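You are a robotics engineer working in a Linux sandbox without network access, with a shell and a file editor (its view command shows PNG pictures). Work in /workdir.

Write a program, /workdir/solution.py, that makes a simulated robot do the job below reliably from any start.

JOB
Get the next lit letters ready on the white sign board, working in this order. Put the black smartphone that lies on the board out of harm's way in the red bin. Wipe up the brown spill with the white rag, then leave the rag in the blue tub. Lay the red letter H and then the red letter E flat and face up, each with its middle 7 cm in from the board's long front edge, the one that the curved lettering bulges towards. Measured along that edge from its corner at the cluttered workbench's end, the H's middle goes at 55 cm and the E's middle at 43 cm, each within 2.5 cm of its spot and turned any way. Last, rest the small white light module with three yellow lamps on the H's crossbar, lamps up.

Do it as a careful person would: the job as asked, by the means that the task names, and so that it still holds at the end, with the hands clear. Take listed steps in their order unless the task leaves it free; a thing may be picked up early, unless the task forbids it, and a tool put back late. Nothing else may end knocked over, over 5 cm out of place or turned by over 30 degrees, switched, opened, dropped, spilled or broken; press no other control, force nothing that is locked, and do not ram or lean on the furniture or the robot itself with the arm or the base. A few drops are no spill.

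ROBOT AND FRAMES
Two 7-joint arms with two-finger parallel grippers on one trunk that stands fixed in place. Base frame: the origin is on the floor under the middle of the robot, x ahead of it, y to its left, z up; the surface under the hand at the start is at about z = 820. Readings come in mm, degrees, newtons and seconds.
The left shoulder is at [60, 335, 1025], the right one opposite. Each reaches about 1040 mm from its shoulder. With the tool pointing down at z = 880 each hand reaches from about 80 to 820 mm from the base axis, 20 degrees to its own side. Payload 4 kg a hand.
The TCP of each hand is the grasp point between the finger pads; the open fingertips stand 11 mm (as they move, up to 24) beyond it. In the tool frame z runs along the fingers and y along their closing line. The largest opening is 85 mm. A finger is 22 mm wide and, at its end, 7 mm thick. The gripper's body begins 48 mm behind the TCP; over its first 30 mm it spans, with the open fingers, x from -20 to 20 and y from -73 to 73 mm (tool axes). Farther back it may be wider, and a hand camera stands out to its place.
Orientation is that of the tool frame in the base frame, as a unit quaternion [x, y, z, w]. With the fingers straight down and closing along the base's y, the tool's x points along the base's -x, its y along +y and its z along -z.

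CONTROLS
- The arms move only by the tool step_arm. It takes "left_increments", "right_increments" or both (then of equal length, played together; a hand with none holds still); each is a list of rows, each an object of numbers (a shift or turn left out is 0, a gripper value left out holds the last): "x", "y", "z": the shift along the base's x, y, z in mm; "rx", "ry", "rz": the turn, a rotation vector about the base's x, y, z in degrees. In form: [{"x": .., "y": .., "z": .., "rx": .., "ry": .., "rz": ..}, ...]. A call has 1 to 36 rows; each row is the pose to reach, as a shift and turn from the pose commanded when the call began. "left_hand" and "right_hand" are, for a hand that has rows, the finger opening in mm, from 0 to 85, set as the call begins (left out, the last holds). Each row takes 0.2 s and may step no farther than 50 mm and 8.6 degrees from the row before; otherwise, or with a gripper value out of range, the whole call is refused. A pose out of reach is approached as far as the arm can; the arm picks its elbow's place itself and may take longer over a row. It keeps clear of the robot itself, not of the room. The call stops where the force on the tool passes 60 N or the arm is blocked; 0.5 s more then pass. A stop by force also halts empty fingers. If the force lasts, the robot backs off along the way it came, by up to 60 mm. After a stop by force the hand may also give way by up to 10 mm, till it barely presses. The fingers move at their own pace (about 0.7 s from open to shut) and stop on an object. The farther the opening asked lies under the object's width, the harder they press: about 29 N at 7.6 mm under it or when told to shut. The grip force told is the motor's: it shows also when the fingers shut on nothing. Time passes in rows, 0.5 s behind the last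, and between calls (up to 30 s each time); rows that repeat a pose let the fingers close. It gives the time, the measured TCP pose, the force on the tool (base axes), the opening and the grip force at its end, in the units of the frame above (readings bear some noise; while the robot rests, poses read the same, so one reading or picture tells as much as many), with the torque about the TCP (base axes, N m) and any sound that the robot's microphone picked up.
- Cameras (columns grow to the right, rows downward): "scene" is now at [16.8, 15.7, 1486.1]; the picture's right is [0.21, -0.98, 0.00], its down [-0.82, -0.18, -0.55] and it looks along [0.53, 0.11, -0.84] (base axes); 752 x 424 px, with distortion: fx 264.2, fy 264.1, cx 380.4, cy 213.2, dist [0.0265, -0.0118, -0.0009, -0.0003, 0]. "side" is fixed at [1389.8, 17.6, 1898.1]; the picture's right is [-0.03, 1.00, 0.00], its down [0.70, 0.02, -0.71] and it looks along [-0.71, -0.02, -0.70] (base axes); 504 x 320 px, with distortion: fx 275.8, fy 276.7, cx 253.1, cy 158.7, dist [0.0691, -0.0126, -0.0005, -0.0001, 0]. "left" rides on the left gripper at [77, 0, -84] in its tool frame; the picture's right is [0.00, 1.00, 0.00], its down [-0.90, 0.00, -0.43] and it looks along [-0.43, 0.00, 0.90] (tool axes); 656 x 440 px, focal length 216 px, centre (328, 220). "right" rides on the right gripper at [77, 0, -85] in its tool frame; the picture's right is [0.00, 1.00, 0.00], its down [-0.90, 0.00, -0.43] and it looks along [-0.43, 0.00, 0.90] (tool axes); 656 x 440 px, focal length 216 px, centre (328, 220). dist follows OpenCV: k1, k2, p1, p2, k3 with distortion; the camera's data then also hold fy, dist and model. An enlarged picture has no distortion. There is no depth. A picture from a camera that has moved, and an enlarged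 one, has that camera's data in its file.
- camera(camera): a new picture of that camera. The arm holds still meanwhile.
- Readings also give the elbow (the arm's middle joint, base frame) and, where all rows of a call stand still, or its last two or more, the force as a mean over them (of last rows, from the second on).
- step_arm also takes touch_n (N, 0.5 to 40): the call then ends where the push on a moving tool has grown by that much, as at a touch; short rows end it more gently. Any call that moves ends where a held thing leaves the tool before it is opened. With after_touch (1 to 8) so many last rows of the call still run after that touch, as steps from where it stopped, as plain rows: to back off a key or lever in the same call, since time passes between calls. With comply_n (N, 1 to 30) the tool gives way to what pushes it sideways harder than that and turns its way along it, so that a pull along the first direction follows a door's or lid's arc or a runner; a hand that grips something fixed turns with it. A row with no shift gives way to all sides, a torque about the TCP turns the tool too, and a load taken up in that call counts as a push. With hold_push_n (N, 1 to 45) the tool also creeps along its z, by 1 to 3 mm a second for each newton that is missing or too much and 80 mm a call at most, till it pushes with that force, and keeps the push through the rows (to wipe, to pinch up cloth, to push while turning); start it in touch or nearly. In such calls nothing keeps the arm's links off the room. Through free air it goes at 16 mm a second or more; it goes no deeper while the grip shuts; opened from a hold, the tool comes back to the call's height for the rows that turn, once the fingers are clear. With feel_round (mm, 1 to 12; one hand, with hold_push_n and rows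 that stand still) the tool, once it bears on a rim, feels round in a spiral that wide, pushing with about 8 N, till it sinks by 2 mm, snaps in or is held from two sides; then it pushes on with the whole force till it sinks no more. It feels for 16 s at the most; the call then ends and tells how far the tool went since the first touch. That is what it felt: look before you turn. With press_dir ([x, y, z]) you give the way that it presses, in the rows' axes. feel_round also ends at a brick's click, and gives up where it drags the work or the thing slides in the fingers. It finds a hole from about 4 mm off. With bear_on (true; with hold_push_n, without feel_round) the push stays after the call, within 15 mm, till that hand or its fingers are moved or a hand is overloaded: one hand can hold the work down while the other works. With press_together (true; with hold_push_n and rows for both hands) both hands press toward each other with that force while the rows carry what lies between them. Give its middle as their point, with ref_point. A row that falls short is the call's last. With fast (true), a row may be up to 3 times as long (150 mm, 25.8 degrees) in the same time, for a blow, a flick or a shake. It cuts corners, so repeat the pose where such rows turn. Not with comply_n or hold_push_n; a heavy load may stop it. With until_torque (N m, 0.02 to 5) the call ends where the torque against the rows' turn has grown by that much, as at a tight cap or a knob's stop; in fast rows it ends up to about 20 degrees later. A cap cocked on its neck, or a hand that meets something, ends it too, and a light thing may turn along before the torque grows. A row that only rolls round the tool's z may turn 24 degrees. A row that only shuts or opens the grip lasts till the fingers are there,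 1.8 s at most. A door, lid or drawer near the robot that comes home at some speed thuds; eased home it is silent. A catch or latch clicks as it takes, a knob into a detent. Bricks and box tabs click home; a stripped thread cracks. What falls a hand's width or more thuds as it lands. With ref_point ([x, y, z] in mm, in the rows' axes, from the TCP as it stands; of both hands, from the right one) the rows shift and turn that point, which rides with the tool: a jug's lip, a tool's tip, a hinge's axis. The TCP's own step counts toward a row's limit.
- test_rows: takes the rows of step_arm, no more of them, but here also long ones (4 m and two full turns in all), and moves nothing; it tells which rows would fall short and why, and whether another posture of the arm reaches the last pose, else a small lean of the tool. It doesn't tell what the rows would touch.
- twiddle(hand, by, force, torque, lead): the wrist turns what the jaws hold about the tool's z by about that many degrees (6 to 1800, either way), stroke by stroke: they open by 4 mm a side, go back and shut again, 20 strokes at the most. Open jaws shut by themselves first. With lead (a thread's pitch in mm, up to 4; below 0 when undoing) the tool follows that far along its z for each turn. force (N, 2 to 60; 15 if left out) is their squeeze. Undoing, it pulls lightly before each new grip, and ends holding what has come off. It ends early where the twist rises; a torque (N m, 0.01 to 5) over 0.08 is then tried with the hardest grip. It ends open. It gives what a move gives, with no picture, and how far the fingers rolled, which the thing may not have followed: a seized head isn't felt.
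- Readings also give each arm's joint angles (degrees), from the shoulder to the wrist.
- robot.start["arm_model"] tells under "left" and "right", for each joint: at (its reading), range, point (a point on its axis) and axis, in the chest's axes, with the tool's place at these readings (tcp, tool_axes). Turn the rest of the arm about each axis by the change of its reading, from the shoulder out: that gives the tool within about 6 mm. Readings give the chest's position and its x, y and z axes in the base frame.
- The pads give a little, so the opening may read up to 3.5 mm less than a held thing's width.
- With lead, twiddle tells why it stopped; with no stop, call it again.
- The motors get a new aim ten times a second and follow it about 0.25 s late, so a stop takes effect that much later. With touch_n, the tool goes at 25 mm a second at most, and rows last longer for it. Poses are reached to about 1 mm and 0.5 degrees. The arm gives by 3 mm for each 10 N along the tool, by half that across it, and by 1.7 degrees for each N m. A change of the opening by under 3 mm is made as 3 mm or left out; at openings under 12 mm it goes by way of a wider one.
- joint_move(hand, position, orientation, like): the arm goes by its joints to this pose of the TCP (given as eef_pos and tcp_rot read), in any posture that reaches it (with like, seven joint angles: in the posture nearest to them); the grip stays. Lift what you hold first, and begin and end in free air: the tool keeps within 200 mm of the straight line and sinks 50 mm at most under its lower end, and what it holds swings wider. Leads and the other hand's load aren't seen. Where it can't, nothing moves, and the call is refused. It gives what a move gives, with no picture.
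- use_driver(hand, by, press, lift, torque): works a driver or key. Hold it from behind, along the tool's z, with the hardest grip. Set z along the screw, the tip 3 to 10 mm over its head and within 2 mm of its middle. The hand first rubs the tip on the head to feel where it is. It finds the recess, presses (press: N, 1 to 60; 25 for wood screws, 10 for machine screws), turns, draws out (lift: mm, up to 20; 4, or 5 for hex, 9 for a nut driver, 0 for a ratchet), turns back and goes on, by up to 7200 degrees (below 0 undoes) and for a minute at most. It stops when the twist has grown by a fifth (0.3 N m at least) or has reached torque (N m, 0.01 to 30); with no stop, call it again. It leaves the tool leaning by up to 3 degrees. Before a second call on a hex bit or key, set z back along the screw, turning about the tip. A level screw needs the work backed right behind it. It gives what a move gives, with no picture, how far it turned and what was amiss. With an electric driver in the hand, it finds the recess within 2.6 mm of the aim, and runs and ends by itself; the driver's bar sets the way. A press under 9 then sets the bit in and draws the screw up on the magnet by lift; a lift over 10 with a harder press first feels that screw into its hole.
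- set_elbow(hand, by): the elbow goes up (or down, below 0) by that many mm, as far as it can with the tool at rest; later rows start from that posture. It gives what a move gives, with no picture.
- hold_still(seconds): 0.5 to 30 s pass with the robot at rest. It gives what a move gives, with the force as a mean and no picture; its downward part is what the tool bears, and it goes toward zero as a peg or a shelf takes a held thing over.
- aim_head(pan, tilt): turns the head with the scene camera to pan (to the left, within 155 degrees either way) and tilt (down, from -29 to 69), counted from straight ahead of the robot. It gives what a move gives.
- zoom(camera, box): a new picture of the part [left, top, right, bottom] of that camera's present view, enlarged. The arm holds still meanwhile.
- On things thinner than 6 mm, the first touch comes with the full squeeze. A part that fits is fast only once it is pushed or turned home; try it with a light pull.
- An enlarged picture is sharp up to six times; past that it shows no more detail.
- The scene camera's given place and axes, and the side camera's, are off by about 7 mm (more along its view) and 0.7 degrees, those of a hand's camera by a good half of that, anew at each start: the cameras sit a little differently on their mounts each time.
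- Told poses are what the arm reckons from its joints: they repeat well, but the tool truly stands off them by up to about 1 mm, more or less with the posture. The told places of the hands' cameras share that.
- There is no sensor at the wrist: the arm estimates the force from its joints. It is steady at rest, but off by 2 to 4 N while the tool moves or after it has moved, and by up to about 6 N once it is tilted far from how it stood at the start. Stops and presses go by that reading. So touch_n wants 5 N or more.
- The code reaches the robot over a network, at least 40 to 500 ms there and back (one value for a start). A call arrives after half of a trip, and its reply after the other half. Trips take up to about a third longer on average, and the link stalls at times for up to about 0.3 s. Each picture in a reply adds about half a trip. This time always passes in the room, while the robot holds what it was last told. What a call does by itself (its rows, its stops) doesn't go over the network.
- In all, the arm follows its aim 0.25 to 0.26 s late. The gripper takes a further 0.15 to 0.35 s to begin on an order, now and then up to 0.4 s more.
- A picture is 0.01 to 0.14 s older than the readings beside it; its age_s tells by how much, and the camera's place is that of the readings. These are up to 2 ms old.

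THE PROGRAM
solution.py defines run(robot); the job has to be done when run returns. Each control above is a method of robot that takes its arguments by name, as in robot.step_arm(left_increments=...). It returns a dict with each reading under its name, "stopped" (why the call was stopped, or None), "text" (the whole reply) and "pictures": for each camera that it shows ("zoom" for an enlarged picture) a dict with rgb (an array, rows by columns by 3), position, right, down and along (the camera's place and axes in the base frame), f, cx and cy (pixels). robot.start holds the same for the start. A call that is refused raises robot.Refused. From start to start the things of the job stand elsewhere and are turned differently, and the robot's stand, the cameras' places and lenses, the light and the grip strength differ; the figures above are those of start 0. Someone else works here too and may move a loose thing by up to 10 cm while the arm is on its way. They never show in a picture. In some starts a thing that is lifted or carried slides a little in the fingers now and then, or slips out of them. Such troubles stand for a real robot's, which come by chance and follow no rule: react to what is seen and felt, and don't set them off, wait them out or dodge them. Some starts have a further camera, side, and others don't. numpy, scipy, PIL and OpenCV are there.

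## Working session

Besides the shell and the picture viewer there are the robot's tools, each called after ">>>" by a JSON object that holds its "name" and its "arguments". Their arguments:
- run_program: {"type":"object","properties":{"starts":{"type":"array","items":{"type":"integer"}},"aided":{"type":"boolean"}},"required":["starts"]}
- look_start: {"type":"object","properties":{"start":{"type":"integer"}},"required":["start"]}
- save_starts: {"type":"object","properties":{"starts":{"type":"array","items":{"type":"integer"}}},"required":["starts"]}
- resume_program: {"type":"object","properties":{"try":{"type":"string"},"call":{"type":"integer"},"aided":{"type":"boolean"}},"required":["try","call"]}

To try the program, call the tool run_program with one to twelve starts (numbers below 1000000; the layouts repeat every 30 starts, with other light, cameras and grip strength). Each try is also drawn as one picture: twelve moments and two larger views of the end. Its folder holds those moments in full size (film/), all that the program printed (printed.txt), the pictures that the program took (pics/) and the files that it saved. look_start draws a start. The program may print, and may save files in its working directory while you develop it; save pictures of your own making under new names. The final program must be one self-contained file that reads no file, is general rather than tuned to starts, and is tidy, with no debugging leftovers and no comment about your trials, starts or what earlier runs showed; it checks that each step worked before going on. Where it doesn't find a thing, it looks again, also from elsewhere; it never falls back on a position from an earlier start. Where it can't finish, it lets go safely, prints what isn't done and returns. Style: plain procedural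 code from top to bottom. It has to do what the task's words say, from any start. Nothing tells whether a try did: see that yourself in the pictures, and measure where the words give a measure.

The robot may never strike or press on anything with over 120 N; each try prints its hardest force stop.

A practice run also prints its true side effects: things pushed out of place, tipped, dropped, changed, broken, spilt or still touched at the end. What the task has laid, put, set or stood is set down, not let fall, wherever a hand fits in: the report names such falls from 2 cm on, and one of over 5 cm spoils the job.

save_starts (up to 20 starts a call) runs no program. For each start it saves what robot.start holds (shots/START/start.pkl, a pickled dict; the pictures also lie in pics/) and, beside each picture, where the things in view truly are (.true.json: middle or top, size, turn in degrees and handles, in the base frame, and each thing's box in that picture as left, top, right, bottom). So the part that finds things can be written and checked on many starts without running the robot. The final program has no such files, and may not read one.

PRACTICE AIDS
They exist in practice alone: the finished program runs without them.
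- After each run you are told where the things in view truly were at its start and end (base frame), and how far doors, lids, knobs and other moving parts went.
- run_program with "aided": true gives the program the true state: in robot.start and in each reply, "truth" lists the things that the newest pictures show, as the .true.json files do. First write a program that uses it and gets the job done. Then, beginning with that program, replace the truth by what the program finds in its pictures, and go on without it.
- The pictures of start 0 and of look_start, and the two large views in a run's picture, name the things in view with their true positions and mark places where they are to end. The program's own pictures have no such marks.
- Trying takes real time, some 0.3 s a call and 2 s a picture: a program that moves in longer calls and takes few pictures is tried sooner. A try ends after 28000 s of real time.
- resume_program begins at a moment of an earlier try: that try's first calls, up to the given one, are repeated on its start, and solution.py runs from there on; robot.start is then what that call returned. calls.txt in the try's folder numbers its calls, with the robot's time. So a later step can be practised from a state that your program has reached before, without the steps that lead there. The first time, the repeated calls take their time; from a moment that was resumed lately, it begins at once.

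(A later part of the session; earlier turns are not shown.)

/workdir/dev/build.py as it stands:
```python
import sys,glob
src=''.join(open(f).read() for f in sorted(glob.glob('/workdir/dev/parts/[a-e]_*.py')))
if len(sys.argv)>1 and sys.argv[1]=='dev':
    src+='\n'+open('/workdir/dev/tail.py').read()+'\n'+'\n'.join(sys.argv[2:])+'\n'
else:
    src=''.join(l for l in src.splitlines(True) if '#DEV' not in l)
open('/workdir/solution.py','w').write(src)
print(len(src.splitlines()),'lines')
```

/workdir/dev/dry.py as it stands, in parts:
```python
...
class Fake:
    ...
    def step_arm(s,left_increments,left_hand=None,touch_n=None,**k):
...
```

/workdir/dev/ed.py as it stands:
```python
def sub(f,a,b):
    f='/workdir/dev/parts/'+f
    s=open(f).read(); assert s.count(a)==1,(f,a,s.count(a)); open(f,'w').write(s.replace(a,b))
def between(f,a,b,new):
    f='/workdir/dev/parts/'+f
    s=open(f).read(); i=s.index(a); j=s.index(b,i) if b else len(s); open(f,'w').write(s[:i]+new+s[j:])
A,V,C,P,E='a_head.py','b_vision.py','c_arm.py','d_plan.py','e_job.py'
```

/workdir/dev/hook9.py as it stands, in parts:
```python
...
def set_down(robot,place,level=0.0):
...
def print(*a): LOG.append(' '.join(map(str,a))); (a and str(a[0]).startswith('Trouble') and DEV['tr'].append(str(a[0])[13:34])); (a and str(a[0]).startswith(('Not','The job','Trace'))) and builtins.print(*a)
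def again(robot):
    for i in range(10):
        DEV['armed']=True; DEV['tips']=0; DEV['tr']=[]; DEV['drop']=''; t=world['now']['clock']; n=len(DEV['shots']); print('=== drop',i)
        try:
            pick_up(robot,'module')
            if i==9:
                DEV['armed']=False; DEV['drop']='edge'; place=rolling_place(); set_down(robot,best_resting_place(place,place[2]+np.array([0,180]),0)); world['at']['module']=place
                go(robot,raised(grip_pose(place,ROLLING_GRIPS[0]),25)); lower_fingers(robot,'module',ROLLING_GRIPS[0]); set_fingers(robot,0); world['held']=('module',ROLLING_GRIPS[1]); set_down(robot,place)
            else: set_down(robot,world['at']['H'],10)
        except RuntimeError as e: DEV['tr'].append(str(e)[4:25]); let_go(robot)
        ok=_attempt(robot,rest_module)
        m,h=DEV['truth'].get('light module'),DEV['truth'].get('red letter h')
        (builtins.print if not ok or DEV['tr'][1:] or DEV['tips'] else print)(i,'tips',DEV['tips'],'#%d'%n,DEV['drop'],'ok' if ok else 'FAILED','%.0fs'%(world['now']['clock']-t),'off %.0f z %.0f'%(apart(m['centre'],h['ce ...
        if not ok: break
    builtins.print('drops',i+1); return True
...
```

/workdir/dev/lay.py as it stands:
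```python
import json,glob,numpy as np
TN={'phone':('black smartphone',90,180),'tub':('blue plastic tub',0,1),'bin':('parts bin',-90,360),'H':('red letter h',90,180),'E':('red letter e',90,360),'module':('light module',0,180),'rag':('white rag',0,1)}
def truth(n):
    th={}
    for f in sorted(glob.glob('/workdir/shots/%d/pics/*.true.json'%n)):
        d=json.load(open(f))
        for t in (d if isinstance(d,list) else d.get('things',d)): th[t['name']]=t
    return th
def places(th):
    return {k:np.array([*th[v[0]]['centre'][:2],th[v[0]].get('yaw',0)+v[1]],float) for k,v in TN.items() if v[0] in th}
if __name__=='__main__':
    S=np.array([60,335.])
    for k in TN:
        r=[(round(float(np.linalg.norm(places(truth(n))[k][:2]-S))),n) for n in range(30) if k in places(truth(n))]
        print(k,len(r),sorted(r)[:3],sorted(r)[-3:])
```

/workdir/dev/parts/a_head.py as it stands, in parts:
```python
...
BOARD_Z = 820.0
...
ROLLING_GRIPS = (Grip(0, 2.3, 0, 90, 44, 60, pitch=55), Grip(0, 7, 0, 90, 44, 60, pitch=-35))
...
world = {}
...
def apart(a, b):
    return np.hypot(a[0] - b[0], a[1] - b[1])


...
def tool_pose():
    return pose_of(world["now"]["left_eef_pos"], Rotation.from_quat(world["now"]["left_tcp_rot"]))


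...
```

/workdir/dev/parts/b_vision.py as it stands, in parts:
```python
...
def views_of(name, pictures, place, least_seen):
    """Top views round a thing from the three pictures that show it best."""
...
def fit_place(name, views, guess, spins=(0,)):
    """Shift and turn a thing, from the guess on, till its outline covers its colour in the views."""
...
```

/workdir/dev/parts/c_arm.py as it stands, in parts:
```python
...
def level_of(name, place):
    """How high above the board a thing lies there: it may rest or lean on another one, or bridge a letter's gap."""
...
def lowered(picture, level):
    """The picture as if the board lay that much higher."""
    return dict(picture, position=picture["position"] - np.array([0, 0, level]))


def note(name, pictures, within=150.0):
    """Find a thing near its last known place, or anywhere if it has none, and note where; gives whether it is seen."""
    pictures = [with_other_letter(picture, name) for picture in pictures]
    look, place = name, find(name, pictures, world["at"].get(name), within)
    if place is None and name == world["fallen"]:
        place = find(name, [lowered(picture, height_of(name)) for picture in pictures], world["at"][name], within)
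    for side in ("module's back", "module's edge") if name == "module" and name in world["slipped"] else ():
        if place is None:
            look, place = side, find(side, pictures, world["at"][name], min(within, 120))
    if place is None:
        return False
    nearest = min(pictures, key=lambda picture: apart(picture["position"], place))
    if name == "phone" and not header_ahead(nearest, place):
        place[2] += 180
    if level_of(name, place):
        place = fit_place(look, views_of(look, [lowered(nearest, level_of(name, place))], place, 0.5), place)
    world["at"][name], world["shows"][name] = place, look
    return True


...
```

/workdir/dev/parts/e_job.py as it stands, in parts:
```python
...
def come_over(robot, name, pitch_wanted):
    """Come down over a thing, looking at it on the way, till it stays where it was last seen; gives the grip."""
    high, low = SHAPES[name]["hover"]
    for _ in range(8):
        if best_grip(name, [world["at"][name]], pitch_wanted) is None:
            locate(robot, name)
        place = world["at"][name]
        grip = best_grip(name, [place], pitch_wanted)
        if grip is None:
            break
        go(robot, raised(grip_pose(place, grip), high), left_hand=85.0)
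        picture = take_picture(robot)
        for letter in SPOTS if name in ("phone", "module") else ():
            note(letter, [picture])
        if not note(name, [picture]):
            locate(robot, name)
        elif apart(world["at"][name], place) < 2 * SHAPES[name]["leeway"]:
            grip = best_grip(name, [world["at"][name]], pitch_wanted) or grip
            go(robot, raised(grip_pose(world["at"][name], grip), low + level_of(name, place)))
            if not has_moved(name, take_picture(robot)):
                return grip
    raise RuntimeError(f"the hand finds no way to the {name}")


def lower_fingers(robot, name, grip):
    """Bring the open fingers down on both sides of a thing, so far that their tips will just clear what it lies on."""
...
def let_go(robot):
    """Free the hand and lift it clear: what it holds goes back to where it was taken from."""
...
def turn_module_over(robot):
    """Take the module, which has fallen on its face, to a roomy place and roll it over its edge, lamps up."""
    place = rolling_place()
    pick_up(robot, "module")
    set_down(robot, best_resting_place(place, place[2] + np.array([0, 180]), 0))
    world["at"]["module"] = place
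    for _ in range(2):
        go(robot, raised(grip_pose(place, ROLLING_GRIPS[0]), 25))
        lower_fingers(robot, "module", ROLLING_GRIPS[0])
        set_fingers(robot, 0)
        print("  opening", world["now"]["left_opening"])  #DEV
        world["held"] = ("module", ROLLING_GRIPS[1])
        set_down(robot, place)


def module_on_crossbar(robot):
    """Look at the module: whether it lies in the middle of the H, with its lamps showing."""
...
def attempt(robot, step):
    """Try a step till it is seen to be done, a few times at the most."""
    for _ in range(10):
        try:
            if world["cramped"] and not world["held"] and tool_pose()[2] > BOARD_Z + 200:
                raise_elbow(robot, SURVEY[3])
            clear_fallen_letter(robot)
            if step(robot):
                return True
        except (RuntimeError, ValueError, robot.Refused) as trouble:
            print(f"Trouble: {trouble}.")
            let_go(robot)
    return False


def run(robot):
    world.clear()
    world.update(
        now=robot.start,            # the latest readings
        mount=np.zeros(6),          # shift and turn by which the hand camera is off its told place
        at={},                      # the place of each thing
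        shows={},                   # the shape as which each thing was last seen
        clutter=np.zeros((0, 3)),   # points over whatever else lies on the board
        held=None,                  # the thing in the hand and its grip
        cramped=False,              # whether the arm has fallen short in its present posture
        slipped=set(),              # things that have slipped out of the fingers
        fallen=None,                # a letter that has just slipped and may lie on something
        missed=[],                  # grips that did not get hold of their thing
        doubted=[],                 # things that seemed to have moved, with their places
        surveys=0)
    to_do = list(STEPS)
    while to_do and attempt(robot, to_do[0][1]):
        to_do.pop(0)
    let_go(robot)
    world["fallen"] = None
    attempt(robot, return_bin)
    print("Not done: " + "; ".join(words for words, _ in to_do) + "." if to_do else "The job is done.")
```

View /workdir/dev/m1.png

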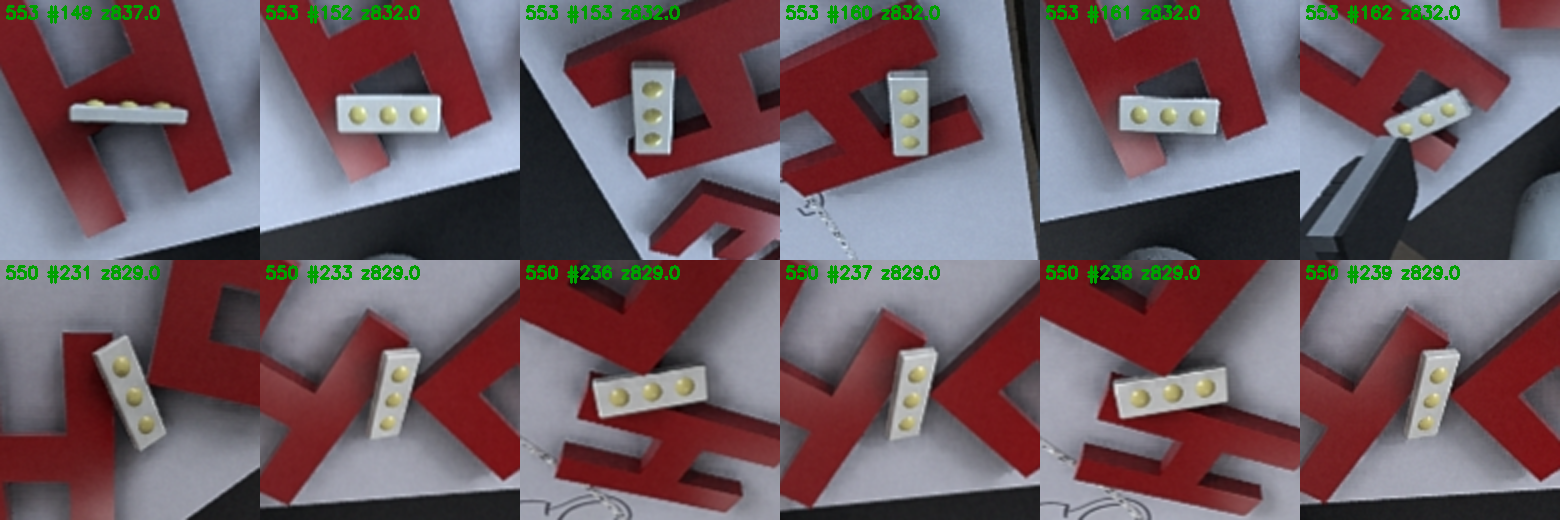

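```bash
cd /workdir/dev; cat > fix16.py <<'E'
from ed import *
sub(C,'''    if level_of(name, place):
        place = fit_place(look, views_of(look, [lowered(nearest, level_of(name, place))], place, 0.5), place)
''','''    # Seen from aside, what rests on a letter seems to lie beyond it, so the level at its last place counts too.
    level = max(level_of(name, at) for at in (place, world["at"].get(name, place)) if apart(at, place) < 20)
    if level:
        place = fit_place(look, views_of(look, [lowered(nearest, level)], place, 0.5), place)
''')
sub(E,'''    raise RuntimeError(f"the hand finds no way to the {name}")


def lower_fingers''','''    world["missed"].append((name,))
    raise RuntimeError(f"the hand finds no way to the {name}")


def lower_fingers''')
sub(E,'''    for _ in range(10):
        try:''','''    for _ in range(12):
        try:''')
sub(E,'''# grips that did not get hold of their thing''','''# things that the hand did not get hold of, with the grips tried''')
E
python3 fix16.py; python3 build.py; python3 build.py dev "$(cat hook9.py | sed 's/range(10)/range(9)/')"
```

```text
1480 lines
1573 lines
```

>>> {"name": "run_program", "arguments": {"starts": [553,550,551,552,548,554], "aided": true}}

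```text
start 553: the program ran to its end; ended at 897 s after 439 calls; force stops 0; side effects: none; picture: runs/051_start553/film.png
truly, at the start (base frame, mm): black smartphone middle [665.0, 470.0, 825.0], turned 4.0 degrees; parts bin middle [557.0, 792.0, 883.0], turned -164.0 degrees; white rag middle [505.0, 298.0, 827.0], its own corners [[437.0, 293.0, 822.0], [458.0, 268.0, 821.0], [540.0, 241.0, 821.0], [508.0, 239.0, 827.0]], 52% lying open; blue plastic tub middle [670.0, 290.0, 843.0], turned -90.0 degrees; red letter h middle [279.0, 753.0, 825.0], turned -90.0 degrees; sign board top [590.0, 350.0, 820.0], turned -90.0 degrees; red letter e middle [229.0, 566.0, 825.0], turned -90.0 degrees; light module middle [318.0, 618.0, 822.0], turned -9.0 degrees; curled blue liner scrap middle [355.0, 31.0, 834.0], its own corners [[388.0, -42.0, 837.0], [385.0, 61.0, 829.0], [389.0, 63.0, 827.0], [388.0, -37.0, 837.0]], 66% lying open; blue backing liner middle [485.0, 60.0, 829.0], its own corners [[412.0, 71.0, 826.0], [830.0, 196.0, 823.0], [830.0, 196.0, 829.0], [411.0, 67.0, 822.0]], 99% lying open; self-adhesive light strip middle [484.0, 60.0, 829.0], its own corners [[452.0, 55.0, 821.0], [831.0, 195.0, 823.0], [831.0, 195.0, 829.0], [451.0, 50.0, 821.0]], 98% lying open
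truly, at the end (base frame, mm): black smartphone middle [665.0, 470.0, 825.0], turned 4.0 degrees; parts bin middle [557.0, 792.0, 883.0], turned -164.0 degrees; white rag middle [505.0, 298.0, 827.0], its own corners [[437.0, 293.0, 822.0], [458.0, 268.0, 821.0], [540.0, 241.0, 821.0], [508.0, 239.0, 827.0]], 52% lying open; blue plastic tub middle [670.0, 290.0, 843.0], turned -90.0 degrees; red letter h middle [247.0, 278.0, 826.0], turned -104.0 degrees; sign board top [590.0, 350.0, 820.0], turned -90.0 degrees; red letter e middle [250.0, 171.0, 825.0], turned -130.0 degrees; light module middle [245.0, 279.0, 833.0], turned 75.0 degrees; curled blue liner scrap middle [355.0, 31.0, 834.0], its own corners [[388.0, -42.0, 837.0], [385.0, 61.0, 829.0], [389.0, 63.0, 827.0], [388.0, -37.0, 837.0]], 66% lying open; self-adhesive light strip middle [484.0, 60.0, 829.0], its own corners [[452.0, 55.0, 821.0], [831.0, 195.0, 823.0], [831.0, 195.0, 829.0], [451.0, 50.0, 821.0]], 98% lying open; blue backing liner middle [485.0, 60.0, 829.0], its own corners [[412.0, 71.0, 826.0], [830.0, 196.0, 823.0], [830.0, 196.0, 829.0], [411.0, 67.0, 822.0]], 99% lying open
0 tips 0 #35 drop [-15 -27] 7 ok 96s off 2 z 833 ['fingers missed the mo']
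drops 9
The job is done.

start 550: the program ran to its end; ended at 841 s after 611 calls; force stops 0; side effects: none; picture: runs/051_start550/film.png
truly, at the start (base frame, mm): black smartphone middle [660.0, 557.0, 825.0], turned 120.0 degrees; parts bin middle [877.0, 750.0, 882.0], turned -20.0 degrees; white rag middle [505.0, 248.0, 827.0], its own corners [[437.0, 243.0, 822.0], [458.0, 218.0, 821.0], [540.0, 191.0, 821.0], [508.0, 189.0, 827.0]], 52% lying open; blue plastic tub middle [644.0, 319.0, 843.0], turned 96.0 degrees; red letter h middle [276.0, 733.0, 825.0], turned -90.0 degrees; sign board top [590.0, 300.0, 820.0], turned -90.0 degrees; red letter e middle [250.0, 526.0, 825.0], turned -90.0 degrees; light module middle [201.0, 454.0, 822.0], turned -44.0 degrees; curled blue liner scrap middle [355.0, -19.0, 834.0], its own corners [[388.0, -92.0, 837.0], [385.0, 11.0, 829.0], [389.0, 13.0, 827.0], [388.0, -87.0, 837.0]], 66% lying open; blue backing liner middle [485.0, 10.0, 829.0], its own corners [[412.0, 21.0, 826.0], [830.0, 146.0, 823.0], [830.0, 146.0, 829.0], [411.0, 17.0, 822.0]], 99% lying open; self-adhesive light strip middle [484.0, 10.0, 829.0], its own corners [[452.0, 5.0, 821.0], [831.0, 145.0, 823.0], [831.0, 145.0, 829.0], [451.0, 1.0, 821.0]], 98% lying open
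truly, at the end (base frame, mm): black smartphone middle [660.0, 557.0, 825.0], turned 120.0 degrees; parts bin middle [877.0, 750.0, 882.0], turned -20.0 degrees; white rag middle [505.0, 248.0, 827.0], its own corners [[437.0, 243.0, 822.0], [458.0, 218.0, 821.0], [540.0, 191.0, 821.0], [508.0, 189.0, 827.0]], 52% lying open; blue plastic tub middle [644.0, 319.0, 843.0], turned 96.0 degrees; red letter h middle [242.0, 242.0, 825.0], turned -121.0 degrees; sign board top [590.0, 300.0, 820.0], turned -90.0 degrees; red letter e middle [248.0, 116.0, 825.0], turned -139.0 degrees; light module middle [241.0, 241.0, 832.0], turned -121.0 degrees; curled blue liner scrap middle [355.0, -19.0, 834.0], its own corners [[388.0, -92.0, 837.0], [385.0, 11.0, 829.0], [389.0, 13.0, 827.0], [388.0, -87.0, 837.0]], 66% lying open; self-adhesive light strip middle [484.0, 10.0, 829.0], its own corners [[452.0, 5.0, 821.0], [831.0, 145.0, 823.0], [831.0, 145.0, 829.0], [451.0, 1.0, 821.0]], 98% lying open; blue backing liner middle [485.0, 10.0, 829.0], its own corners [[412.0, 21.0, 826.0], [830.0, 146.0, 823.0], [830.0, 146.0, 829.0], [411.0, 17.0, 822.0]], 99% lying open
1 tips 0 #45 drop [-30 -16] -21 ok 80s off 3 z 833 ['H has been moved.']
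2 tips 0 #64 drop [ 39 -35] 0 ok 73s off 2 z 832 ['fingers missed the mo']
4 tips 0 #110 drop [24  5] -70 ok 119s off 3 z 832 ['H has been moved.']
drops 9
The job is done.

start 551: the program ran to its end; ended at 954 s after 652 calls; force stops 0; side effects: none; picture: runs/051_start551/film.png
truly, at the start (base frame, mm): black smartphone middle [642.0, 477.0, 825.0], turned -112.0 degrees; parts bin middle [637.0, 752.0, 883.0], turned -65.0 degrees; white rag middle [455.0, 198.0, 827.0], its own corners [[387.0, 193.0, 822.0], [408.0, 168.0, 821.0], [490.0, 141.0, 821.0], [458.0, 139.0, 827.0]], 52% lying open; blue plastic tub middle [610.0, 194.0, 843.0], turned 11.0 degrees; red letter h middle [240.0, 732.0, 825.0], turned -90.0 degrees; sign board top [540.0, 250.0, 820.0], turned -90.0 degrees; red letter e middle [203.0, 453.0, 825.0], turned -90.0 degrees; light module middle [349.0, 365.0, 822.0], turned 121.0 degrees; blue backing liner middle [435.0, -40.0, 829.0], its own corners [[362.0, -29.0, 826.0], [780.0, 96.0, 823.0], [780.0, 96.0, 829.0], [361.0, -33.0, 822.0]], 99% lying open; self-adhesive light strip middle [434.0, -40.0, 829.0], its own corners [[402.0, -45.0, 821.0], [781.0, 95.0, 823.0], [781.0, 95.0, 829.0], [401.0, -50.0, 821.0]], 98% lying open; curled blue liner scrap middle [305.0, -69.0, 834.0], its own corners [[338.0, -142.0, 837.0], [335.0, -39.0, 829.0], [339.0, -37.0, 827.0], [338.0, -137.0, 837.0]], 66% lying open
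truly, at the end (base frame, mm): black smartphone middle [642.0, 477.0, 825.0], turned -112.0 degrees; parts bin middle [637.0, 752.0, 883.0], turned -65.0 degrees; white rag middle [455.0, 198.0, 827.0], its own corners [[387.0, 193.0, 822.0], [408.0, 168.0, 821.0], [490.0, 141.0, 821.0], [458.0, 139.0, 827.0]], 52% lying open; blue plastic tub middle [610.0, 194.0, 843.0], turned 11.0 degrees; red letter h middle [200.0, 188.0, 825.0], turned -139.0 degrees; sign board top [540.0, 250.0, 820.0], turned -90.0 degrees; red letter e middle [204.0, 71.0, 825.0], turned 107.0 degrees; light module middle [199.0, 186.0, 832.0], turned -139.0 degrees; curled blue liner scrap middle [305.0, -69.0, 834.0], its own corners [[338.0, -142.0, 837.0], [335.0, -39.0, 829.0], [339.0, -37.0, 827.0], [338.0, -137.0, 837.0]], 66% lying open; self-adhesive light strip middle [434.0, -40.0, 829.0], its own corners [[402.0, -45.0, 821.0], [781.0, 95.0, 823.0], [781.0, 95.0, 829.0], [401.0, -50.0, 821.0]], 98% lying open; blue backing liner middle [435.0, -40.0, 829.0], its own corners [[362.0, -29.0, 826.0], [780.0, 96.0, 823.0], [780.0, 96.0, 829.0], [361.0, -33.0, 822.0]], 99% lying open
1 tips 0 #54 drop [-56  13] 47 ok 77s off 1 z 832 ['fingers missed the mo']
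2 tips 0 #72 drop [16 12] 78 ok 151s off 2 z 832 ['fingers missed the mo']
8 tips 0 #184 drop [-16  36] -65 ok 80s off 2 z 832 ['arm fell short (out o']
drops 9
The job is done.

start 552: the program ran to its end; ended at 1304 s after 855 calls; force stops 0; side effects: none; picture: runs/051_start552/film.png
truly, at the start (base frame, mm): black smartphone middle [664.0, 565.0, 825.0], turned 177.0 degrees; parts bin middle [477.0, 719.0, 884.0], turned 75.0 degrees; white rag middle [505.0, 298.0, 827.0], its own corners [[437.0, 293.0, 822.0], [458.0, 268.0, 821.0], [540.0, 241.0, 821.0], [508.0, 239.0, 827.0]], 52% lying open; blue plastic tub middle [704.0, 353.0, 843.0], turned 12.0 degrees; red letter h middle [260.0, 756.0, 825.0], turned -90.0 degrees; sign board top [590.0, 350.0, 820.0], turned -90.0 degrees; red letter e middle [220.0, 672.0, 825.0], turned -90.0 degrees; light module middle [584.0, 439.0, 822.0], turned -153.0 degrees; curled blue liner scrap middle [355.0, 31.0, 834.0], its own corners [[388.0, -42.0, 837.0], [385.0, 61.0, 829.0], [389.0, 63.0, 827.0], [388.0, -37.0, 837.0]], 66% lying open; blue backing liner middle [485.0, 60.0, 829.0], its own corners [[412.0, 71.0, 826.0], [830.0, 196.0, 823.0], [830.0, 196.0, 829.0], [411.0, 67.0, 822.0]], 99% lying open; self-adhesive light strip middle [484.0, 60.0, 829.0], its own corners [[452.0, 55.0, 821.0], [831.0, 195.0, 823.0], [831.0, 195.0, 829.0], [451.0, 50.0, 821.0]], 98% lying open
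truly, at the end (base frame, mm): black smartphone middle [664.0, 565.0, 825.0], turned 177.0 degrees; parts bin middle [477.0, 719.0, 884.0], turned 75.0 degrees; white rag middle [505.0, 298.0, 827.0], its own corners [[437.0, 293.0, 822.0], [458.0, 268.0, 821.0], [540.0, 241.0, 821.0], [508.0, 239.0, 827.0]], 52% lying open; blue plastic tub middle [704.0, 353.0, 843.0], turned 12.0 degrees; red letter h middle [249.0, 290.0, 826.0], turned -100.0 degrees; sign board top [590.0, 350.0, 820.0], turned -90.0 degrees; red letter e middle [247.0, 168.0, 825.0], turned -128.0 degrees; light module middle [249.0, 290.0, 833.0], turned 80.0 degrees; curled blue liner scrap middle [355.0, 31.0, 834.0], its own corners [[388.0, -42.0, 837.0], [385.0, 61.0, 829.0], [389.0, 63.0, 827.0], [388.0, -37.0, 837.0]], 66% lying open; self-adhesive light strip middle [484.0, 60.0, 829.0], its own corners [[452.0, 55.0, 821.0], [831.0, 195.0, 823.0], [831.0, 195.0, 829.0], [451.0, 50.0, 821.0]], 98% lying open; blue backing liner middle [485.0, 60.0, 829.0], its own corners [[412.0, 71.0, 826.0], [830.0, 196.0, 823.0], [830.0, 196.0, 829.0], [411.0, 67.0, 822.0]], 99% lying open
truly, parts that move: black smartphone side button slides from 0 (shut) to 1 (open) mm: -0 at the start, -0 to -0 on the way, -0 at the end
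5 tips 0 #124 drop [-38 -10] 78 ok 192s off 1 z 832 ['hand finds no way to ', 'hand finds no way to ']
6 tips 0 #174 drop [-11   8] 19 ok 179s off 1 z 832 ['module has been moved', 'module has been moved']
drops 9
The job is done.

start 548: the program ran to its end; ended at 1008 s after 696 calls; force stops 0; side effects: none; picture: runs/051_start548/film.png
truly, at the start (base frame, mm): black smartphone middle [649.0, 462.0, 825.0], turned -88.0 degrees; parts bin middle [682.0, 745.0, 882.0], turned 154.0 degrees; white rag middle [505.0, 248.0, 827.0], its own corners [[437.0, 243.0, 822.0], [458.0, 218.0, 821.0], [540.0, 191.0, 821.0], [508.0, 189.0, 827.0]], 52% lying open; blue plastic tub middle [674.0, 309.0, 843.0], turned 39.0 degrees; red letter h middle [278.0, 708.0, 825.0], turned -90.0 degrees; sign board top [590.0, 300.0, 820.0], turned -90.0 degrees; red letter e middle [259.0, 431.0, 826.0], turned -90.0 degrees; light module middle [423.0, 359.0, 822.0], turned 61.0 degrees; blue backing liner middle [485.0, 10.0, 829.0], its own corners [[412.0, 21.0, 826.0], [830.0, 146.0, 823.0], [830.0, 146.0, 829.0], [411.0, 17.0, 822.0]], 99% lying open; self-adhesive light strip middle [484.0, 10.0, 829.0], its own corners [[452.0, 5.0, 821.0], [831.0, 145.0, 823.0], [831.0, 145.0, 829.0], [451.0, 0.0, 821.0]], 98% lying open; curled blue liner scrap middle [355.0, -19.0, 834.0], its own corners [[388.0, -92.0, 837.0], [385.0, 11.0, 829.0], [389.0, 13.0, 827.0], [388.0, -87.0, 837.0]], 66% lying open
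truly, at the end (base frame, mm): black smartphone middle [649.0, 462.0, 825.0], turned -88.0 degrees; parts bin middle [682.0, 745.0, 882.0], turned 154.0 degrees; white rag middle [505.0, 248.0, 827.0], its own corners [[437.0, 243.0, 822.0], [458.0, 218.0, 821.0], [540.0, 191.0, 821.0], [508.0, 189.0, 827.0]], 52% lying open; blue plastic tub middle [674.0, 309.0, 843.0], turned 39.0 degrees; red letter h middle [248.0, 241.0, 825.0], turned -70.0 degrees; sign board top [590.0, 300.0, 820.0], turned -90.0 degrees; red letter e middle [248.0, 117.0, 825.0], turned -140.0 degrees; light module middle [247.0, 241.0, 832.0], turned -71.0 degrees; curled blue liner scrap middle [355.0, -19.0, 834.0], its own corners [[388.0, -92.0, 837.0], [385.0, 11.0, 829.0], [389.0, 13.0, 827.0], [388.0, -87.0, 837.0]], 66% lying open; self-adhesive light strip middle [484.0, 10.0, 829.0], its own corners [[452.0, 5.0, 821.0], [831.0, 145.0, 823.0], [831.0, 145.0, 829.0], [451.0, 0.0, 821.0]], 98% lying open; blue backing liner middle [485.0, 10.0, 829.0], its own corners [[412.0, 21.0, 826.0], [830.0, 146.0, 823.0], [830.0, 146.0, 829.0], [411.0, 17.0, 822.0]], 99% lying open
0 tips 1 #27 drop [-22 -23] 81 ok 136s off 2 z 833 []
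3 tips 1 #72 drop [17  0] 30 ok 240s off 3 z 832 ['module has been moved', 'module has been moved']
drops 9
The job is done.

start 554: the program ran to its end; ended at 597 s after 455 calls; force stops 0; side effects: none; picture: runs/051_start554/film.png
truly, at the start (base frame, mm): black smartphone middle [621.0, 427.0, 825.0], turned -73.0 degrees; parts bin middle [525.0, 614.0, 883.0], turned -105.0 degrees; white rag middle [505.0, 198.0, 827.0], its own corners [[437.0, 193.0, 822.0], [458.0, 168.0, 821.0], [540.0, 141.0, 821.0], [508.0, 139.0, 827.0]], 52% lying open; blue plastic tub middle [661.0, 193.0, 843.0], turned 96.0 degrees; red letter h middle [297.0, 640.0, 825.0], turned -90.0 degrees; sign board top [590.0, 250.0, 820.0], turned -90.0 degrees; red letter e middle [242.0, 497.0, 825.0], turned -90.0 degrees; light module middle [426.0, 273.0, 822.0], turned 172.0 degrees; curled blue liner scrap middle [355.0, -69.0, 834.0], its own corners [[388.0, -142.0, 837.0], [385.0, -39.0, 829.0], [389.0, -37.0, 827.0], [388.0, -137.0, 837.0]], 66% lying open; self-adhesive light strip middle [484.0, -40.0, 829.0], its own corners [[452.0, -45.0, 821.0], [831.0, 95.0, 823.0], [831.0, 95.0, 829.0], [451.0, -50.0, 821.0]], 98% lying open; blue backing liner middle [485.0, -40.0, 829.0], its own corners [[412.0, -29.0, 826.0], [830.0, 96.0, 823.0], [830.0, 96.0, 829.0], [411.0, -33.0, 822.0]], 99% lying open
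truly, at the end (base frame, mm): black smartphone middle [621.0, 427.0, 825.0], turned -73.0 degrees; parts bin middle [525.0, 614.0, 883.0], turned -105.0 degrees; white rag middle [505.0, 198.0, 827.0], its own corners [[437.0, 193.0, 822.0], [458.0, 168.0, 821.0], [540.0, 141.0, 821.0], [508.0, 139.0, 827.0]], 52% lying open; blue plastic tub middle [661.0, 193.0, 843.0], turned 96.0 degrees; red letter h middle [247.0, 190.0, 826.0], turned -130.0 degrees; sign board top [590.0, 250.0, 820.0], turned -90.0 degrees; red letter e middle [249.0, 68.0, 825.0], turned -130.0 degrees; light module middle [246.0, 192.0, 833.0], turned -131.0 degrees; curled blue liner scrap middle [355.0, -69.0, 834.0], its own corners [[388.0, -142.0, 837.0], [385.0, -39.0, 829.0], [389.0, -37.0, 827.0], [388.0, -137.0, 837.0]], 66% lying open; self-adhesive light strip middle [484.0, -40.0, 829.0], its own corners [[452.0, -45.0, 821.0], [831.0, 95.0, 823.0], [831.0, 95.0, 829.0], [451.0, -50.0, 821.0]], 98% lying open; blue backing liner middle [485.0, -40.0, 829.0], its own corners [[412.0, -29.0, 826.0], [830.0, 96.0, 823.0], [830.0, 96.0, 829.0], [411.0, -33.0, 822.0]], 99% lying open
0 tips 0 #29 drop [ -5 -13] 23 ok 72s off 1 z 832 ['module is no longer i']
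1 tips 0 #47 drop [-45  22] -80 ok 80s off 5 z 832 ['module is no longer i']
3 tips 0 #77 drop [ 30 -15] 62 FAILED 253s off 2 z 833 ['H is no longer in the', 'arm fell short (out o', ' letting go: the arm ']
drops 4
The job is done.
```

```bash
cd /workdir/runs; sed -n "/=== drop 3\$/,\$p" 051_start554/log.txt | cut -c1-130 | sed -n '7,200p' | grep -v "^  #[0-9]* [E] \|moved? \|opening"; tail -3 051_start554/calls.txt
```

```text
  #80 H [244 193 140] moved 2 [0.9, 0.37, 0.36] err -1.3 0.5 0.3
  #82 module's back [225 210 164] moved 12 [0.94, 0.94, 0.94] err 1.4 -0.5 -1.2
  #83 H [243 192 140] moved 1 [0.84, 0.38, 0.29] err -2.1 -0.0 0.3
H (0, 0, 0, 180, 70, 85, 0, 0) level 0.1
Trouble: the H is no longer in the fingers.
  #86 H [332 237 155] moved 46 [0.9, 0.35, 0.34] err -1.9 -0.9 0.0
  #87 H [332 237 155] moved 0 [0.94, 0.36, 0.35] err -1.9 -0.6 0.0
  #88 module's back [219 214 150] moved 7 [0.85, 0.85, 0.85] err -2.1 -0.7 0.0
  #89 H [332 237 154] moved 0 [0.95, 0.38, 0.27] err -1.6 -0.6 -0.6
  #89 module's back [219 215 150] moved 0 [0.88, 0.88, 0.88] err -2.3 -0.3 0.0
module (0, 0, 0, 180, 15, 36, 0, -4) level -0.0
module set down 1.6 [297. 350. 845.  -0.  -4.   0.]
  #92 module's back [295 350   0] moved 1 [0.88, 0.88, 0.88] err -2.5 -0.2 0.0
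  #93 H [333 237 155] moved 1 [0.85, 0.36, 0.32] err -1.0 -1.1 0.0
H (0, 0, 0, 180, 70, 85, 0, 0) level 1.3
H set down 3.1 [246. 191. 836. -40.   0.   0.]
  #96 H [245 190 140] moved 1 [0.92, 0.38, 0.35] err -1.5 0.3 0.0
  #98 module's back [295 350   0] moved 0 [0.87, 0.87, 0.87] err -2.5 -0.2 0.0
  #99 H [244 190 139] moved 2 [0.95, 0.53, 0.38] err -3.2 -0.3 -0.6
  #99 module's back [294 350   1] moved 1 [0.83, 0.82, 0.82] err -3.2 0.2 0.6
module (0, 0, 0, 0, 15, 36, 0, 0) level 1.5
module set down 2.1 [295. 305. 844.  -7.  -0.   0.]
module (0, 2.3, 0, 90, 44, 60, 0, 55) level -0.2
module set down 1.7 [297. 324. 844.  83. -35.   0.]
module (0, 2.3, 0, 90, 44, 60, 0, 55) level -0.3
module set down 0.8 [297. 324. 844.  83. -35.   0.]
  #102 H [245 190 140] moved 2 [0.92, 0.38, 0.35] err -1.6 -0.3 0.0
  #104 module [293 310 173] moved 5 [0.85, 0.29, 0.29] err -2.7 -1.8 0.1
  #104 H [245 189 140] moved 1 [0.92, 0.42, 0.4] err -2.4 -1.1 -0.3
  #105 H [245 189 139] moved 0 [0.93, 0.43, -0.0] err -2.5 -0.9 -0.6
  #105 module [293 310 173] moved 0 [0.8, 0.28, 0.27] err -2.7 -1.8 0.1
module (0, 0, 0, 180, 15, 36, 0, 0) level 1.2
module set down 2.2 [245. 189. 854.  49.  -0.   0.]
Trouble: the arm fell short (out of reach).
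Trouble while letting go: the arm fell short (out of reach).
Trouble while letting go: the arm fell short (out of reach).
Trouble while letting go: the arm fell short (out of reach).
  #109 H [246 188 140] moved 2 [0.77, 0.39, 0.36] err -0.9 -1.7 0.3
Trouble: the arm fell short (out of reach).
Trouble while letting go: the arm fell short (out of reach).
Trouble while letting go: the arm fell short (out of reach).
Trouble while letting go: the arm fell short (out of reach).
  #110 H [247 189 140] moved 1 [0.77, 0.39, 0.36] err -0.4 -1.4 0.0
Trouble: the arm fell short (out of reach).
Trouble while letting go: the arm fell short (out of reach).
Trouble while letting go: the arm fell short (out of reach).
Trouble while letting go: the arm fell short (stopped in row 1 (left hand): the arm was blocked (arm near the robot's body); the c
  #111 H [246 189 140] moved 1 [0.77, 0.39, 0.36] err -0.9 -1.4 0.0
Trouble: the arm fell short (out of reach).
Trouble while letting go: the arm fell short (out of reach).
Trouble while letting go: the arm fell short (out of reach).
Trouble while letting go: the arm fell short (out of reach).
  #112 H [246 189 140] moved 0 [0.78, 0.39, 0.36] err -0.7 -1.4 0.0
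Trouble: the arm fell short (out of reach).
Trouble while letting go: the arm fell short (out of reach).
Trouble while letting go: the arm fell short (out of reach).
Trouble while letting go: the arm fell short (out of reach).
  #113 H [246 189 140] moved 0 [0.78, 0.39, 0.36] err -0.7 -1.4 0.0
Trouble: the arm fell short (out of reach).
Trouble while letting go: the arm fell short (out of reach).
Trouble while letting go: the arm fell short (out of reach).
Trouble while letting go: the arm fell short (out of reach).
  #114 H [246 189 140] moved 1 [0.78, 0.39, 0.36] err -1.2 -1.4 0.0
Trouble: the arm fell short (out of reach).
Trouble while letting go: the arm fell short (out of reach).
Trouble while letting go: the arm fell short (out of reach).
Trouble while letting go: the arm fell short (out of reach).
  #115 H [246 188 140] moved 1 [0.77, 0.39, 0.36] err -0.7 -1.7 0.0
Trouble: the arm fell short (out of reach).
Trouble while letting go: the arm fell short (out of reach).
Trouble while letting go: the arm fell short (out of reach).
Trouble while letting go: the arm fell short (stopped in row 1 (left hand): the arm was blocked (arm near the robot's body); the c
  #116 H [246 189 140] moved 1 [0.78, 0.39, 0.36] err -0.7 -1.1 0.0
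Trouble: the arm fell short (out of reach).
Trouble while letting go: the arm fell short (out of reach).
Trouble while letting go: the arm fell short (out of reach).
Trouble while letting go: the arm fell short (out of reach).
  #117 H [246 188 140] moved 1 [0.77, 0.39, 0.36] err -0.9 -1.7 0.0
Trouble: the arm fell short (out of reach).
Trouble while letting go: the arm fell short (out of reach).
Trouble while letting go: the arm fell short (out of reach).
Trouble while letting go: the arm fell short (out of reach).
Trouble while letting go: the arm fell short (out of reach).
Trouble while letting go: the arm fell short (out of reach).
Trouble while letting go: the arm fell short (out of reach).
The job is done.
end t=597
453 595.0 s step_arm
454 595.8 s step_arm
455 596.6 s step_arm
```

```bash
cd /workdir/runs; awk '$4=="camera"{n++; if(n>=106 && n<=112) print n-1, $0}' 051_start554/calls.txt; cat > /workdir/solution.py <<'E'
import numpy as np
def show(t,r): print(t, np.round(r["left_eef_pos"]), np.round(r["left_tcp_rot"],2), np.round(r["left_joint angles"]), np.round(r["left_elbow"]), r.get("stopped"), "REACH" if "out of reach" in r.get("text","") else "")
def run(robot):
    show("start",robot.start)
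    print([j["range"] for j in (robot.start.get("arm_model") or {}).get("left",{}).get("joints",[])])
    r=robot.step_arm(left_increments=[dict(z=15*i) for i in range(1,8)]); show("up",r); print(r["text"][:400])
    r=robot.set_elbow(hand="left",by=300); show("elbow",r); print(r["text"][:300])
    r=robot.step_arm(left_increments=[dict(z=15*i) for i in range(1,8)]); show("up",r)
E
```

```text
105 348 493.6 s camera
106 350 495.3 s camera
107 354 499.6 s camera
108 357 504.0 s camera
109 370 521.0 s camera
110 379 528.9 s camera
111 388 537.0 s camera
```

>>> {"name": "resume_program", "arguments": {"try": "051_start554", "call": 368}}

```text
start 554: the program ran to its end; ended at 522 s after 3 calls; force stops 0; side effects: none; picture: runs/052_start554/film.png
truly, at the start (base frame, mm): black smartphone middle [621.0, 427.0, 825.0], turned -73.0 degrees; parts bin middle [525.0, 614.0, 883.0], turned -105.0 degrees; white rag middle [505.0, 198.0, 827.0], its own corners [[437.0, 193.0, 822.0], [458.0, 168.0, 821.0], [540.0, 141.0, 821.0], [508.0, 139.0, 827.0]], 52% lying open; blue plastic tub middle [661.0, 193.0, 843.0], turned 96.0 degrees; red letter h middle [297.0, 640.0, 825.0], turned -90.0 degrees; sign board top [590.0, 250.0, 820.0], turned -90.0 degrees; red letter e middle [242.0, 497.0, 825.0], turned -90.0 degrees; light module middle [426.0, 273.0, 822.0], turned 172.0 degrees; curled blue liner scrap middle [355.0, -69.0, 834.0], its own corners [[388.0, -142.0, 837.0], [385.0, -39.0, 829.0], [389.0, -37.0, 827.0], [388.0, -137.0, 837.0]], 66% lying open; self-adhesive light strip middle [484.0, -40.0, 829.0], its own corners [[452.0, -45.0, 821.0], [831.0, 95.0, 823.0], [831.0, 95.0, 829.0], [451.0, -50.0, 821.0]], 98%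 lying open; blue backing liner middle [485.0, -40.0, 829.0], its own corners [[412.0, -29.0, 826.0], [830.0, 96.0, 823.0], [830.0, 96.0, 829.0], [411.0, -33.0, 822.0]], 99% lying open
truly, at the end (base frame, mm): black smartphone middle [621.0, 427.0, 825.0], turned -73.0 degrees; parts bin middle [525.0, 614.0, 883.0], turned -105.0 degrees; white rag middle [505.0, 198.0, 827.0], its own corners [[437.0, 193.0, 822.0], [458.0, 168.0, 821.0], [540.0, 141.0, 821.0], [508.0, 139.0, 827.0]], 52% lying open; blue plastic tub middle [661.0, 193.0, 843.0], turned 96.0 degrees; red letter h middle [247.0, 190.0, 826.0], turned -130.0 degrees; sign board top [590.0, 250.0, 820.0], turned -90.0 degrees; red letter e middle [249.0, 68.0, 825.0], turned -130.0 degrees; light module middle [246.0, 192.0, 833.0], turned -131.0 degrees; curled blue liner scrap middle [355.0, -69.0, 834.0], its own corners [[388.0, -142.0, 837.0], [385.0, -39.0, 829.0], [389.0, -37.0, 827.0], [388.0, -137.0, 837.0]], 66% lying open; self-adhesive light strip middle [484.0, -40.0, 829.0], its own corners [[452.0, -45.0, 821.0], [831.0, 95.0, 823.0], [831.0, 95.0, 829.0], [451.0, -50.0, 821.0]], 98% lying open; blue backing liner middle [485.0, -40.0, 829.0], its own corners [[412.0, -29.0, 826.0], [830.0, 96.0, 823.0], [830.0, 96.0, 829.0], [411.0, -33.0, 822.0]], 99% lying open
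start [218. 118. 954.] [ 0.92 -0.39  0.    0.  ] [-85. -76. -43. 123. -48. 117.  91.] [  15.  -77. 1123.] None REACH
[]
up [219. 118. 956.] [ 0.92 -0.39  0.    0.  ] [-85. -76. -43. 123. -48. 117.  91.] [  15.  -76. 1124.] None REACH
clock: 520.1
left_eef_pos: [218.6, 117.8, 955.6]
left_tcp_rot: [0.921, -0.391, 0.001, 0.0]
left_contact_force: [-0.2, 1.1, 1.3]
left_torque: [-0.29, -0.08, -0.25]
left_opening: 85.3
left_grasp_force: 0.0
left_joint angles: [-84.6, -75.7, -42.8, 123.0, -48.1, 117.4, 90.6]
left_elbow: [15.0, -76.0, 1124.1]
left hand out of reach, approached as far as the arm can: row 1 (row 1: the arm would meet the
elbow [219. 118. 956.] [ 0.92 -0.39  0.    0.  ] [-85. -76. -43. 123. -48. 117.  91.] [  15.  -76. 1124.] None REACH
clock: 521.0
left_eef_pos: [218.6, 117.8, 955.5]
left_tcp_rot: [0.921, -0.391, 0.001, 0.0]
left_contact_force: [-0.2, 1.2, 1.3]
left_torque: [-0.31, -0.08, -0.25]
left_opening: 85.3
left_grasp_force: 0.1
left_joint angles: [-84.6, -75.7, -42.8, 123.1, -48.1, 117.4, 90.6]
left_elbow: [15.0, -76.0, 11
up [218. 118. 957.] [ 0.92 -0.39  0.    0.  ] [-85. -76. -43. 123. -48. 117.  90.] [  15.  -76. 1125.] None REACH
```

```bash
cat > /workdir/solution.py <<'E'
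import numpy as np
from scipy.spatial.transform import Rotation
def show(t,r): print(t, np.round(r["left_eef_pos"]), np.round(r["left_joint angles"]), np.round(r["left_elbow"]), r.get("stopped"), "REACH" if "out of reach" in r.get("text","") else "")
def run(robot):
    show("start",robot.start)
    q=Rotation.from_euler("ZYX",[0,-10,180],degrees=True).as_quat().tolist()
    try:
        r=robot.joint_move(hand="left",position=[520,350,1120],orientation=q,like=[-2,10,0,85,0,85,2]); show("joint",r)
    except robot.Refused as e: print("refused",e)
E
```

```text
(no output)
```

>>> {"name": "resume_program", "arguments": {"try": "051_start554", "call": 368}}

```text
start 554: the program ran to its end; ended at 526 s after 1 calls; force stops 0; side effects: none; picture: runs/053_start554/film.png
truly, at the start (base frame, mm): black smartphone middle [621.0, 427.0, 825.0], turned -73.0 degrees; parts bin middle [525.0, 614.0, 883.0], turned -105.0 degrees; white rag middle [505.0, 198.0, 827.0], its own corners [[437.0, 193.0, 822.0], [458.0, 168.0, 821.0], [540.0, 141.0, 821.0], [508.0, 139.0, 827.0]], 52% lying open; blue plastic tub middle [661.0, 193.0, 843.0], turned 96.0 degrees; red letter h middle [297.0, 640.0, 825.0], turned -90.0 degrees; sign board top [590.0, 250.0, 820.0], turned -90.0 degrees; red letter e middle [242.0, 497.0, 825.0], turned -90.0 degrees; light module middle [426.0, 273.0, 822.0], turned 172.0 degrees; curled blue liner scrap middle [355.0, -69.0, 834.0], its own corners [[388.0, -142.0, 837.0], [385.0, -39.0, 829.0], [389.0, -37.0, 827.0], [388.0, -137.0, 837.0]], 66% lying open; self-adhesive light strip middle [484.0, -40.0, 829.0], its own corners [[452.0, -45.0, 821.0], [831.0, 95.0, 823.0], [831.0, 95.0, 829.0], [451.0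, -50.0, 821.0]], 98% lying open; blue backing liner middle [485.0, -40.0, 829.0], its own corners [[412.0, -29.0, 826.0], [830.0, 96.0, 823.0], [830.0, 96.0, 829.0], [411.0, -33.0, 822.0]], 99% lying open
truly, at the end (base frame, mm): black smartphone middle [621.0, 427.0, 825.0], turned -73.0 degrees; parts bin middle [525.0, 614.0, 883.0], turned -105.0 degrees; white rag middle [505.0, 198.0, 827.0], its own corners [[437.0, 193.0, 822.0], [458.0, 168.0, 821.0], [540.0, 141.0, 821.0], [508.0, 139.0, 827.0]], 52% lying open; blue plastic tub middle [661.0, 193.0, 843.0], turned 96.0 degrees; red letter h middle [247.0, 190.0, 826.0], turned -130.0 degrees; sign board top [590.0, 250.0, 820.0], turned -90.0 degrees; red letter e middle [249.0, 68.0, 825.0], turned -130.0 degrees; light module middle [246.0, 192.0, 833.0], turned -131.0 degrees
start [218. 118. 954.] [-85. -76. -43. 123. -48. 117.  91.] [  15.  -77. 1123.] None REACH
joint [ 520.  350. 1120.] [-0. 13.  4. 79. -2. 78.  4.] [ 153.  336. 1435.] None
```

```bash
cd /workdir/dev; cat > fix17.py <<'E'
from ed import *
sub(E,'''        world["held"] = ("module", ROLLING_GRIPS[1])
        set_down(robot, place)
''','''        world["held"] = ("module", ROLLING_GRIPS[1])
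        set_down(robot, place)
    let_go(robot)
    world["cramped"] = True
''')
sub(E,'tool_pose()[2] > BOARD_Z + 200:','tool_pose()[2] > BOARD_Z + 100:')
sub(E,'# whether the arm has fallen short in its present posture','# whether the arm has fallen short, or a roll has swung its elbow aside')
E
python3 fix17.py; python3 build.py; head -30 dry.py | cut -c1-170; (time python3 dry.py) 2>&1 | tail -12 | cut -c1-200
```

```text
1482 lines
import sys,time,pickle,glob,builtins,traceback
from lay import *
exec(''.join(l for f in sorted(glob.glob('/workdir/dev/parts/[a-e]_*.py')) for l in open(f) if '#DEV' not in l))
M=pickle.load(open('maps.pkl','rb')); M={n%30:v for n,v in M.items()}
class Fake:
    class Refused(Exception): pass
    def __init__(s): s.pose=np.array(SURVEY[-1],float); s.op=85.; s.hi={}; s.log=[]; s.n=0
    def reply(s,stopped=None): return dict(left_eef_pos=s.pose[:3].copy(),left_tcp_rot=attitude(s.pose).as_quat(),left_opening=s.op,stopped=stopped,text='',clock=0)
    def step_arm(s,left_increments,left_hand=None,touch_n=None,**k):
        base=s.pose; s.n+=1
        if left_hand is not None: s.op=left_hand if left_hand>0 else s.want
        for r in left_increments:
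            g=lambda ks:np.array([r.get(c,0) for c in ks],float)
            new=pose_of(base[:3]+g('xyz'),Rotation.from_rotvec(g(('rx','ry','rz')),degrees=True)*attitude(base))
            assert np.linalg.norm(new[:3]-s.pose[:3])<=50 and np.degrees((attitude(new)*attitude(s.pose).inv()).magnitude())<=8.6,'long row'
            s.pose=new
            if world['held']:
                nm,gr=world['held']; h=s.pose[2]-tip(gr.width)-BOARD_Z-gr.z
                s.log[-1][1]=max(s.log[-1][1],h)
        return s.reply()
def feel_down(robot,*goals): travel(robot,*goals,step=20)
take_picture=lambda robot:{}
note=lambda name,*a:True
has_moved=lambda *a:False
_pick=pick_up; _come=come_over; _carry=carry_bin
def come_over(robot,name,p):
    g=_come(robot,name,p); robot.want=g.width; robot.log.append([name+('*' if g.z<0 else ''),0]); return g
def carry_bin(robot,goal): robot.want=4; _carry(robot,goal)
def phone_in_bin(robot): locate(robot,'bin'); return apart(world['at']['phone'],world['at']['bin'])<60
def rag_in_tub(robot): locate(robot,'tub'); return apart(world['at']['rag'],world['at']['tub'])<30
(22, None)   | E:17 phone:27 phone*:167 module:17 rag:221 H:25 E:25 module:27
(23, None)   | E:25 phone:27 phone*:166 rag:221 H:25 E:17 module:27
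(24, None)   | E:18 phone:27 phone*:165 rag:221 H:33 E:25 module:27
(25, None)   | E:17 phone:27 phone*:167 rag:221 H:33 E:17 module:27
(26, None)   | E:17 phone:27 phone*:165 rag:221 H:17 E:25 module:27
(27, None)   | E:17 phone:27 phone*:166 rag:221 H:17 E:17 module:27
(28, None)   | E:17 phone:27 phone*:165 E:17 rag:221 H:17 E:25 module:27
(29, None)   | E:17 phone:27 phone*:167 rag:221 H:17 E:17 module:36

real	0m32.489s
user	1m2.309s
sys	0m0.096s
```

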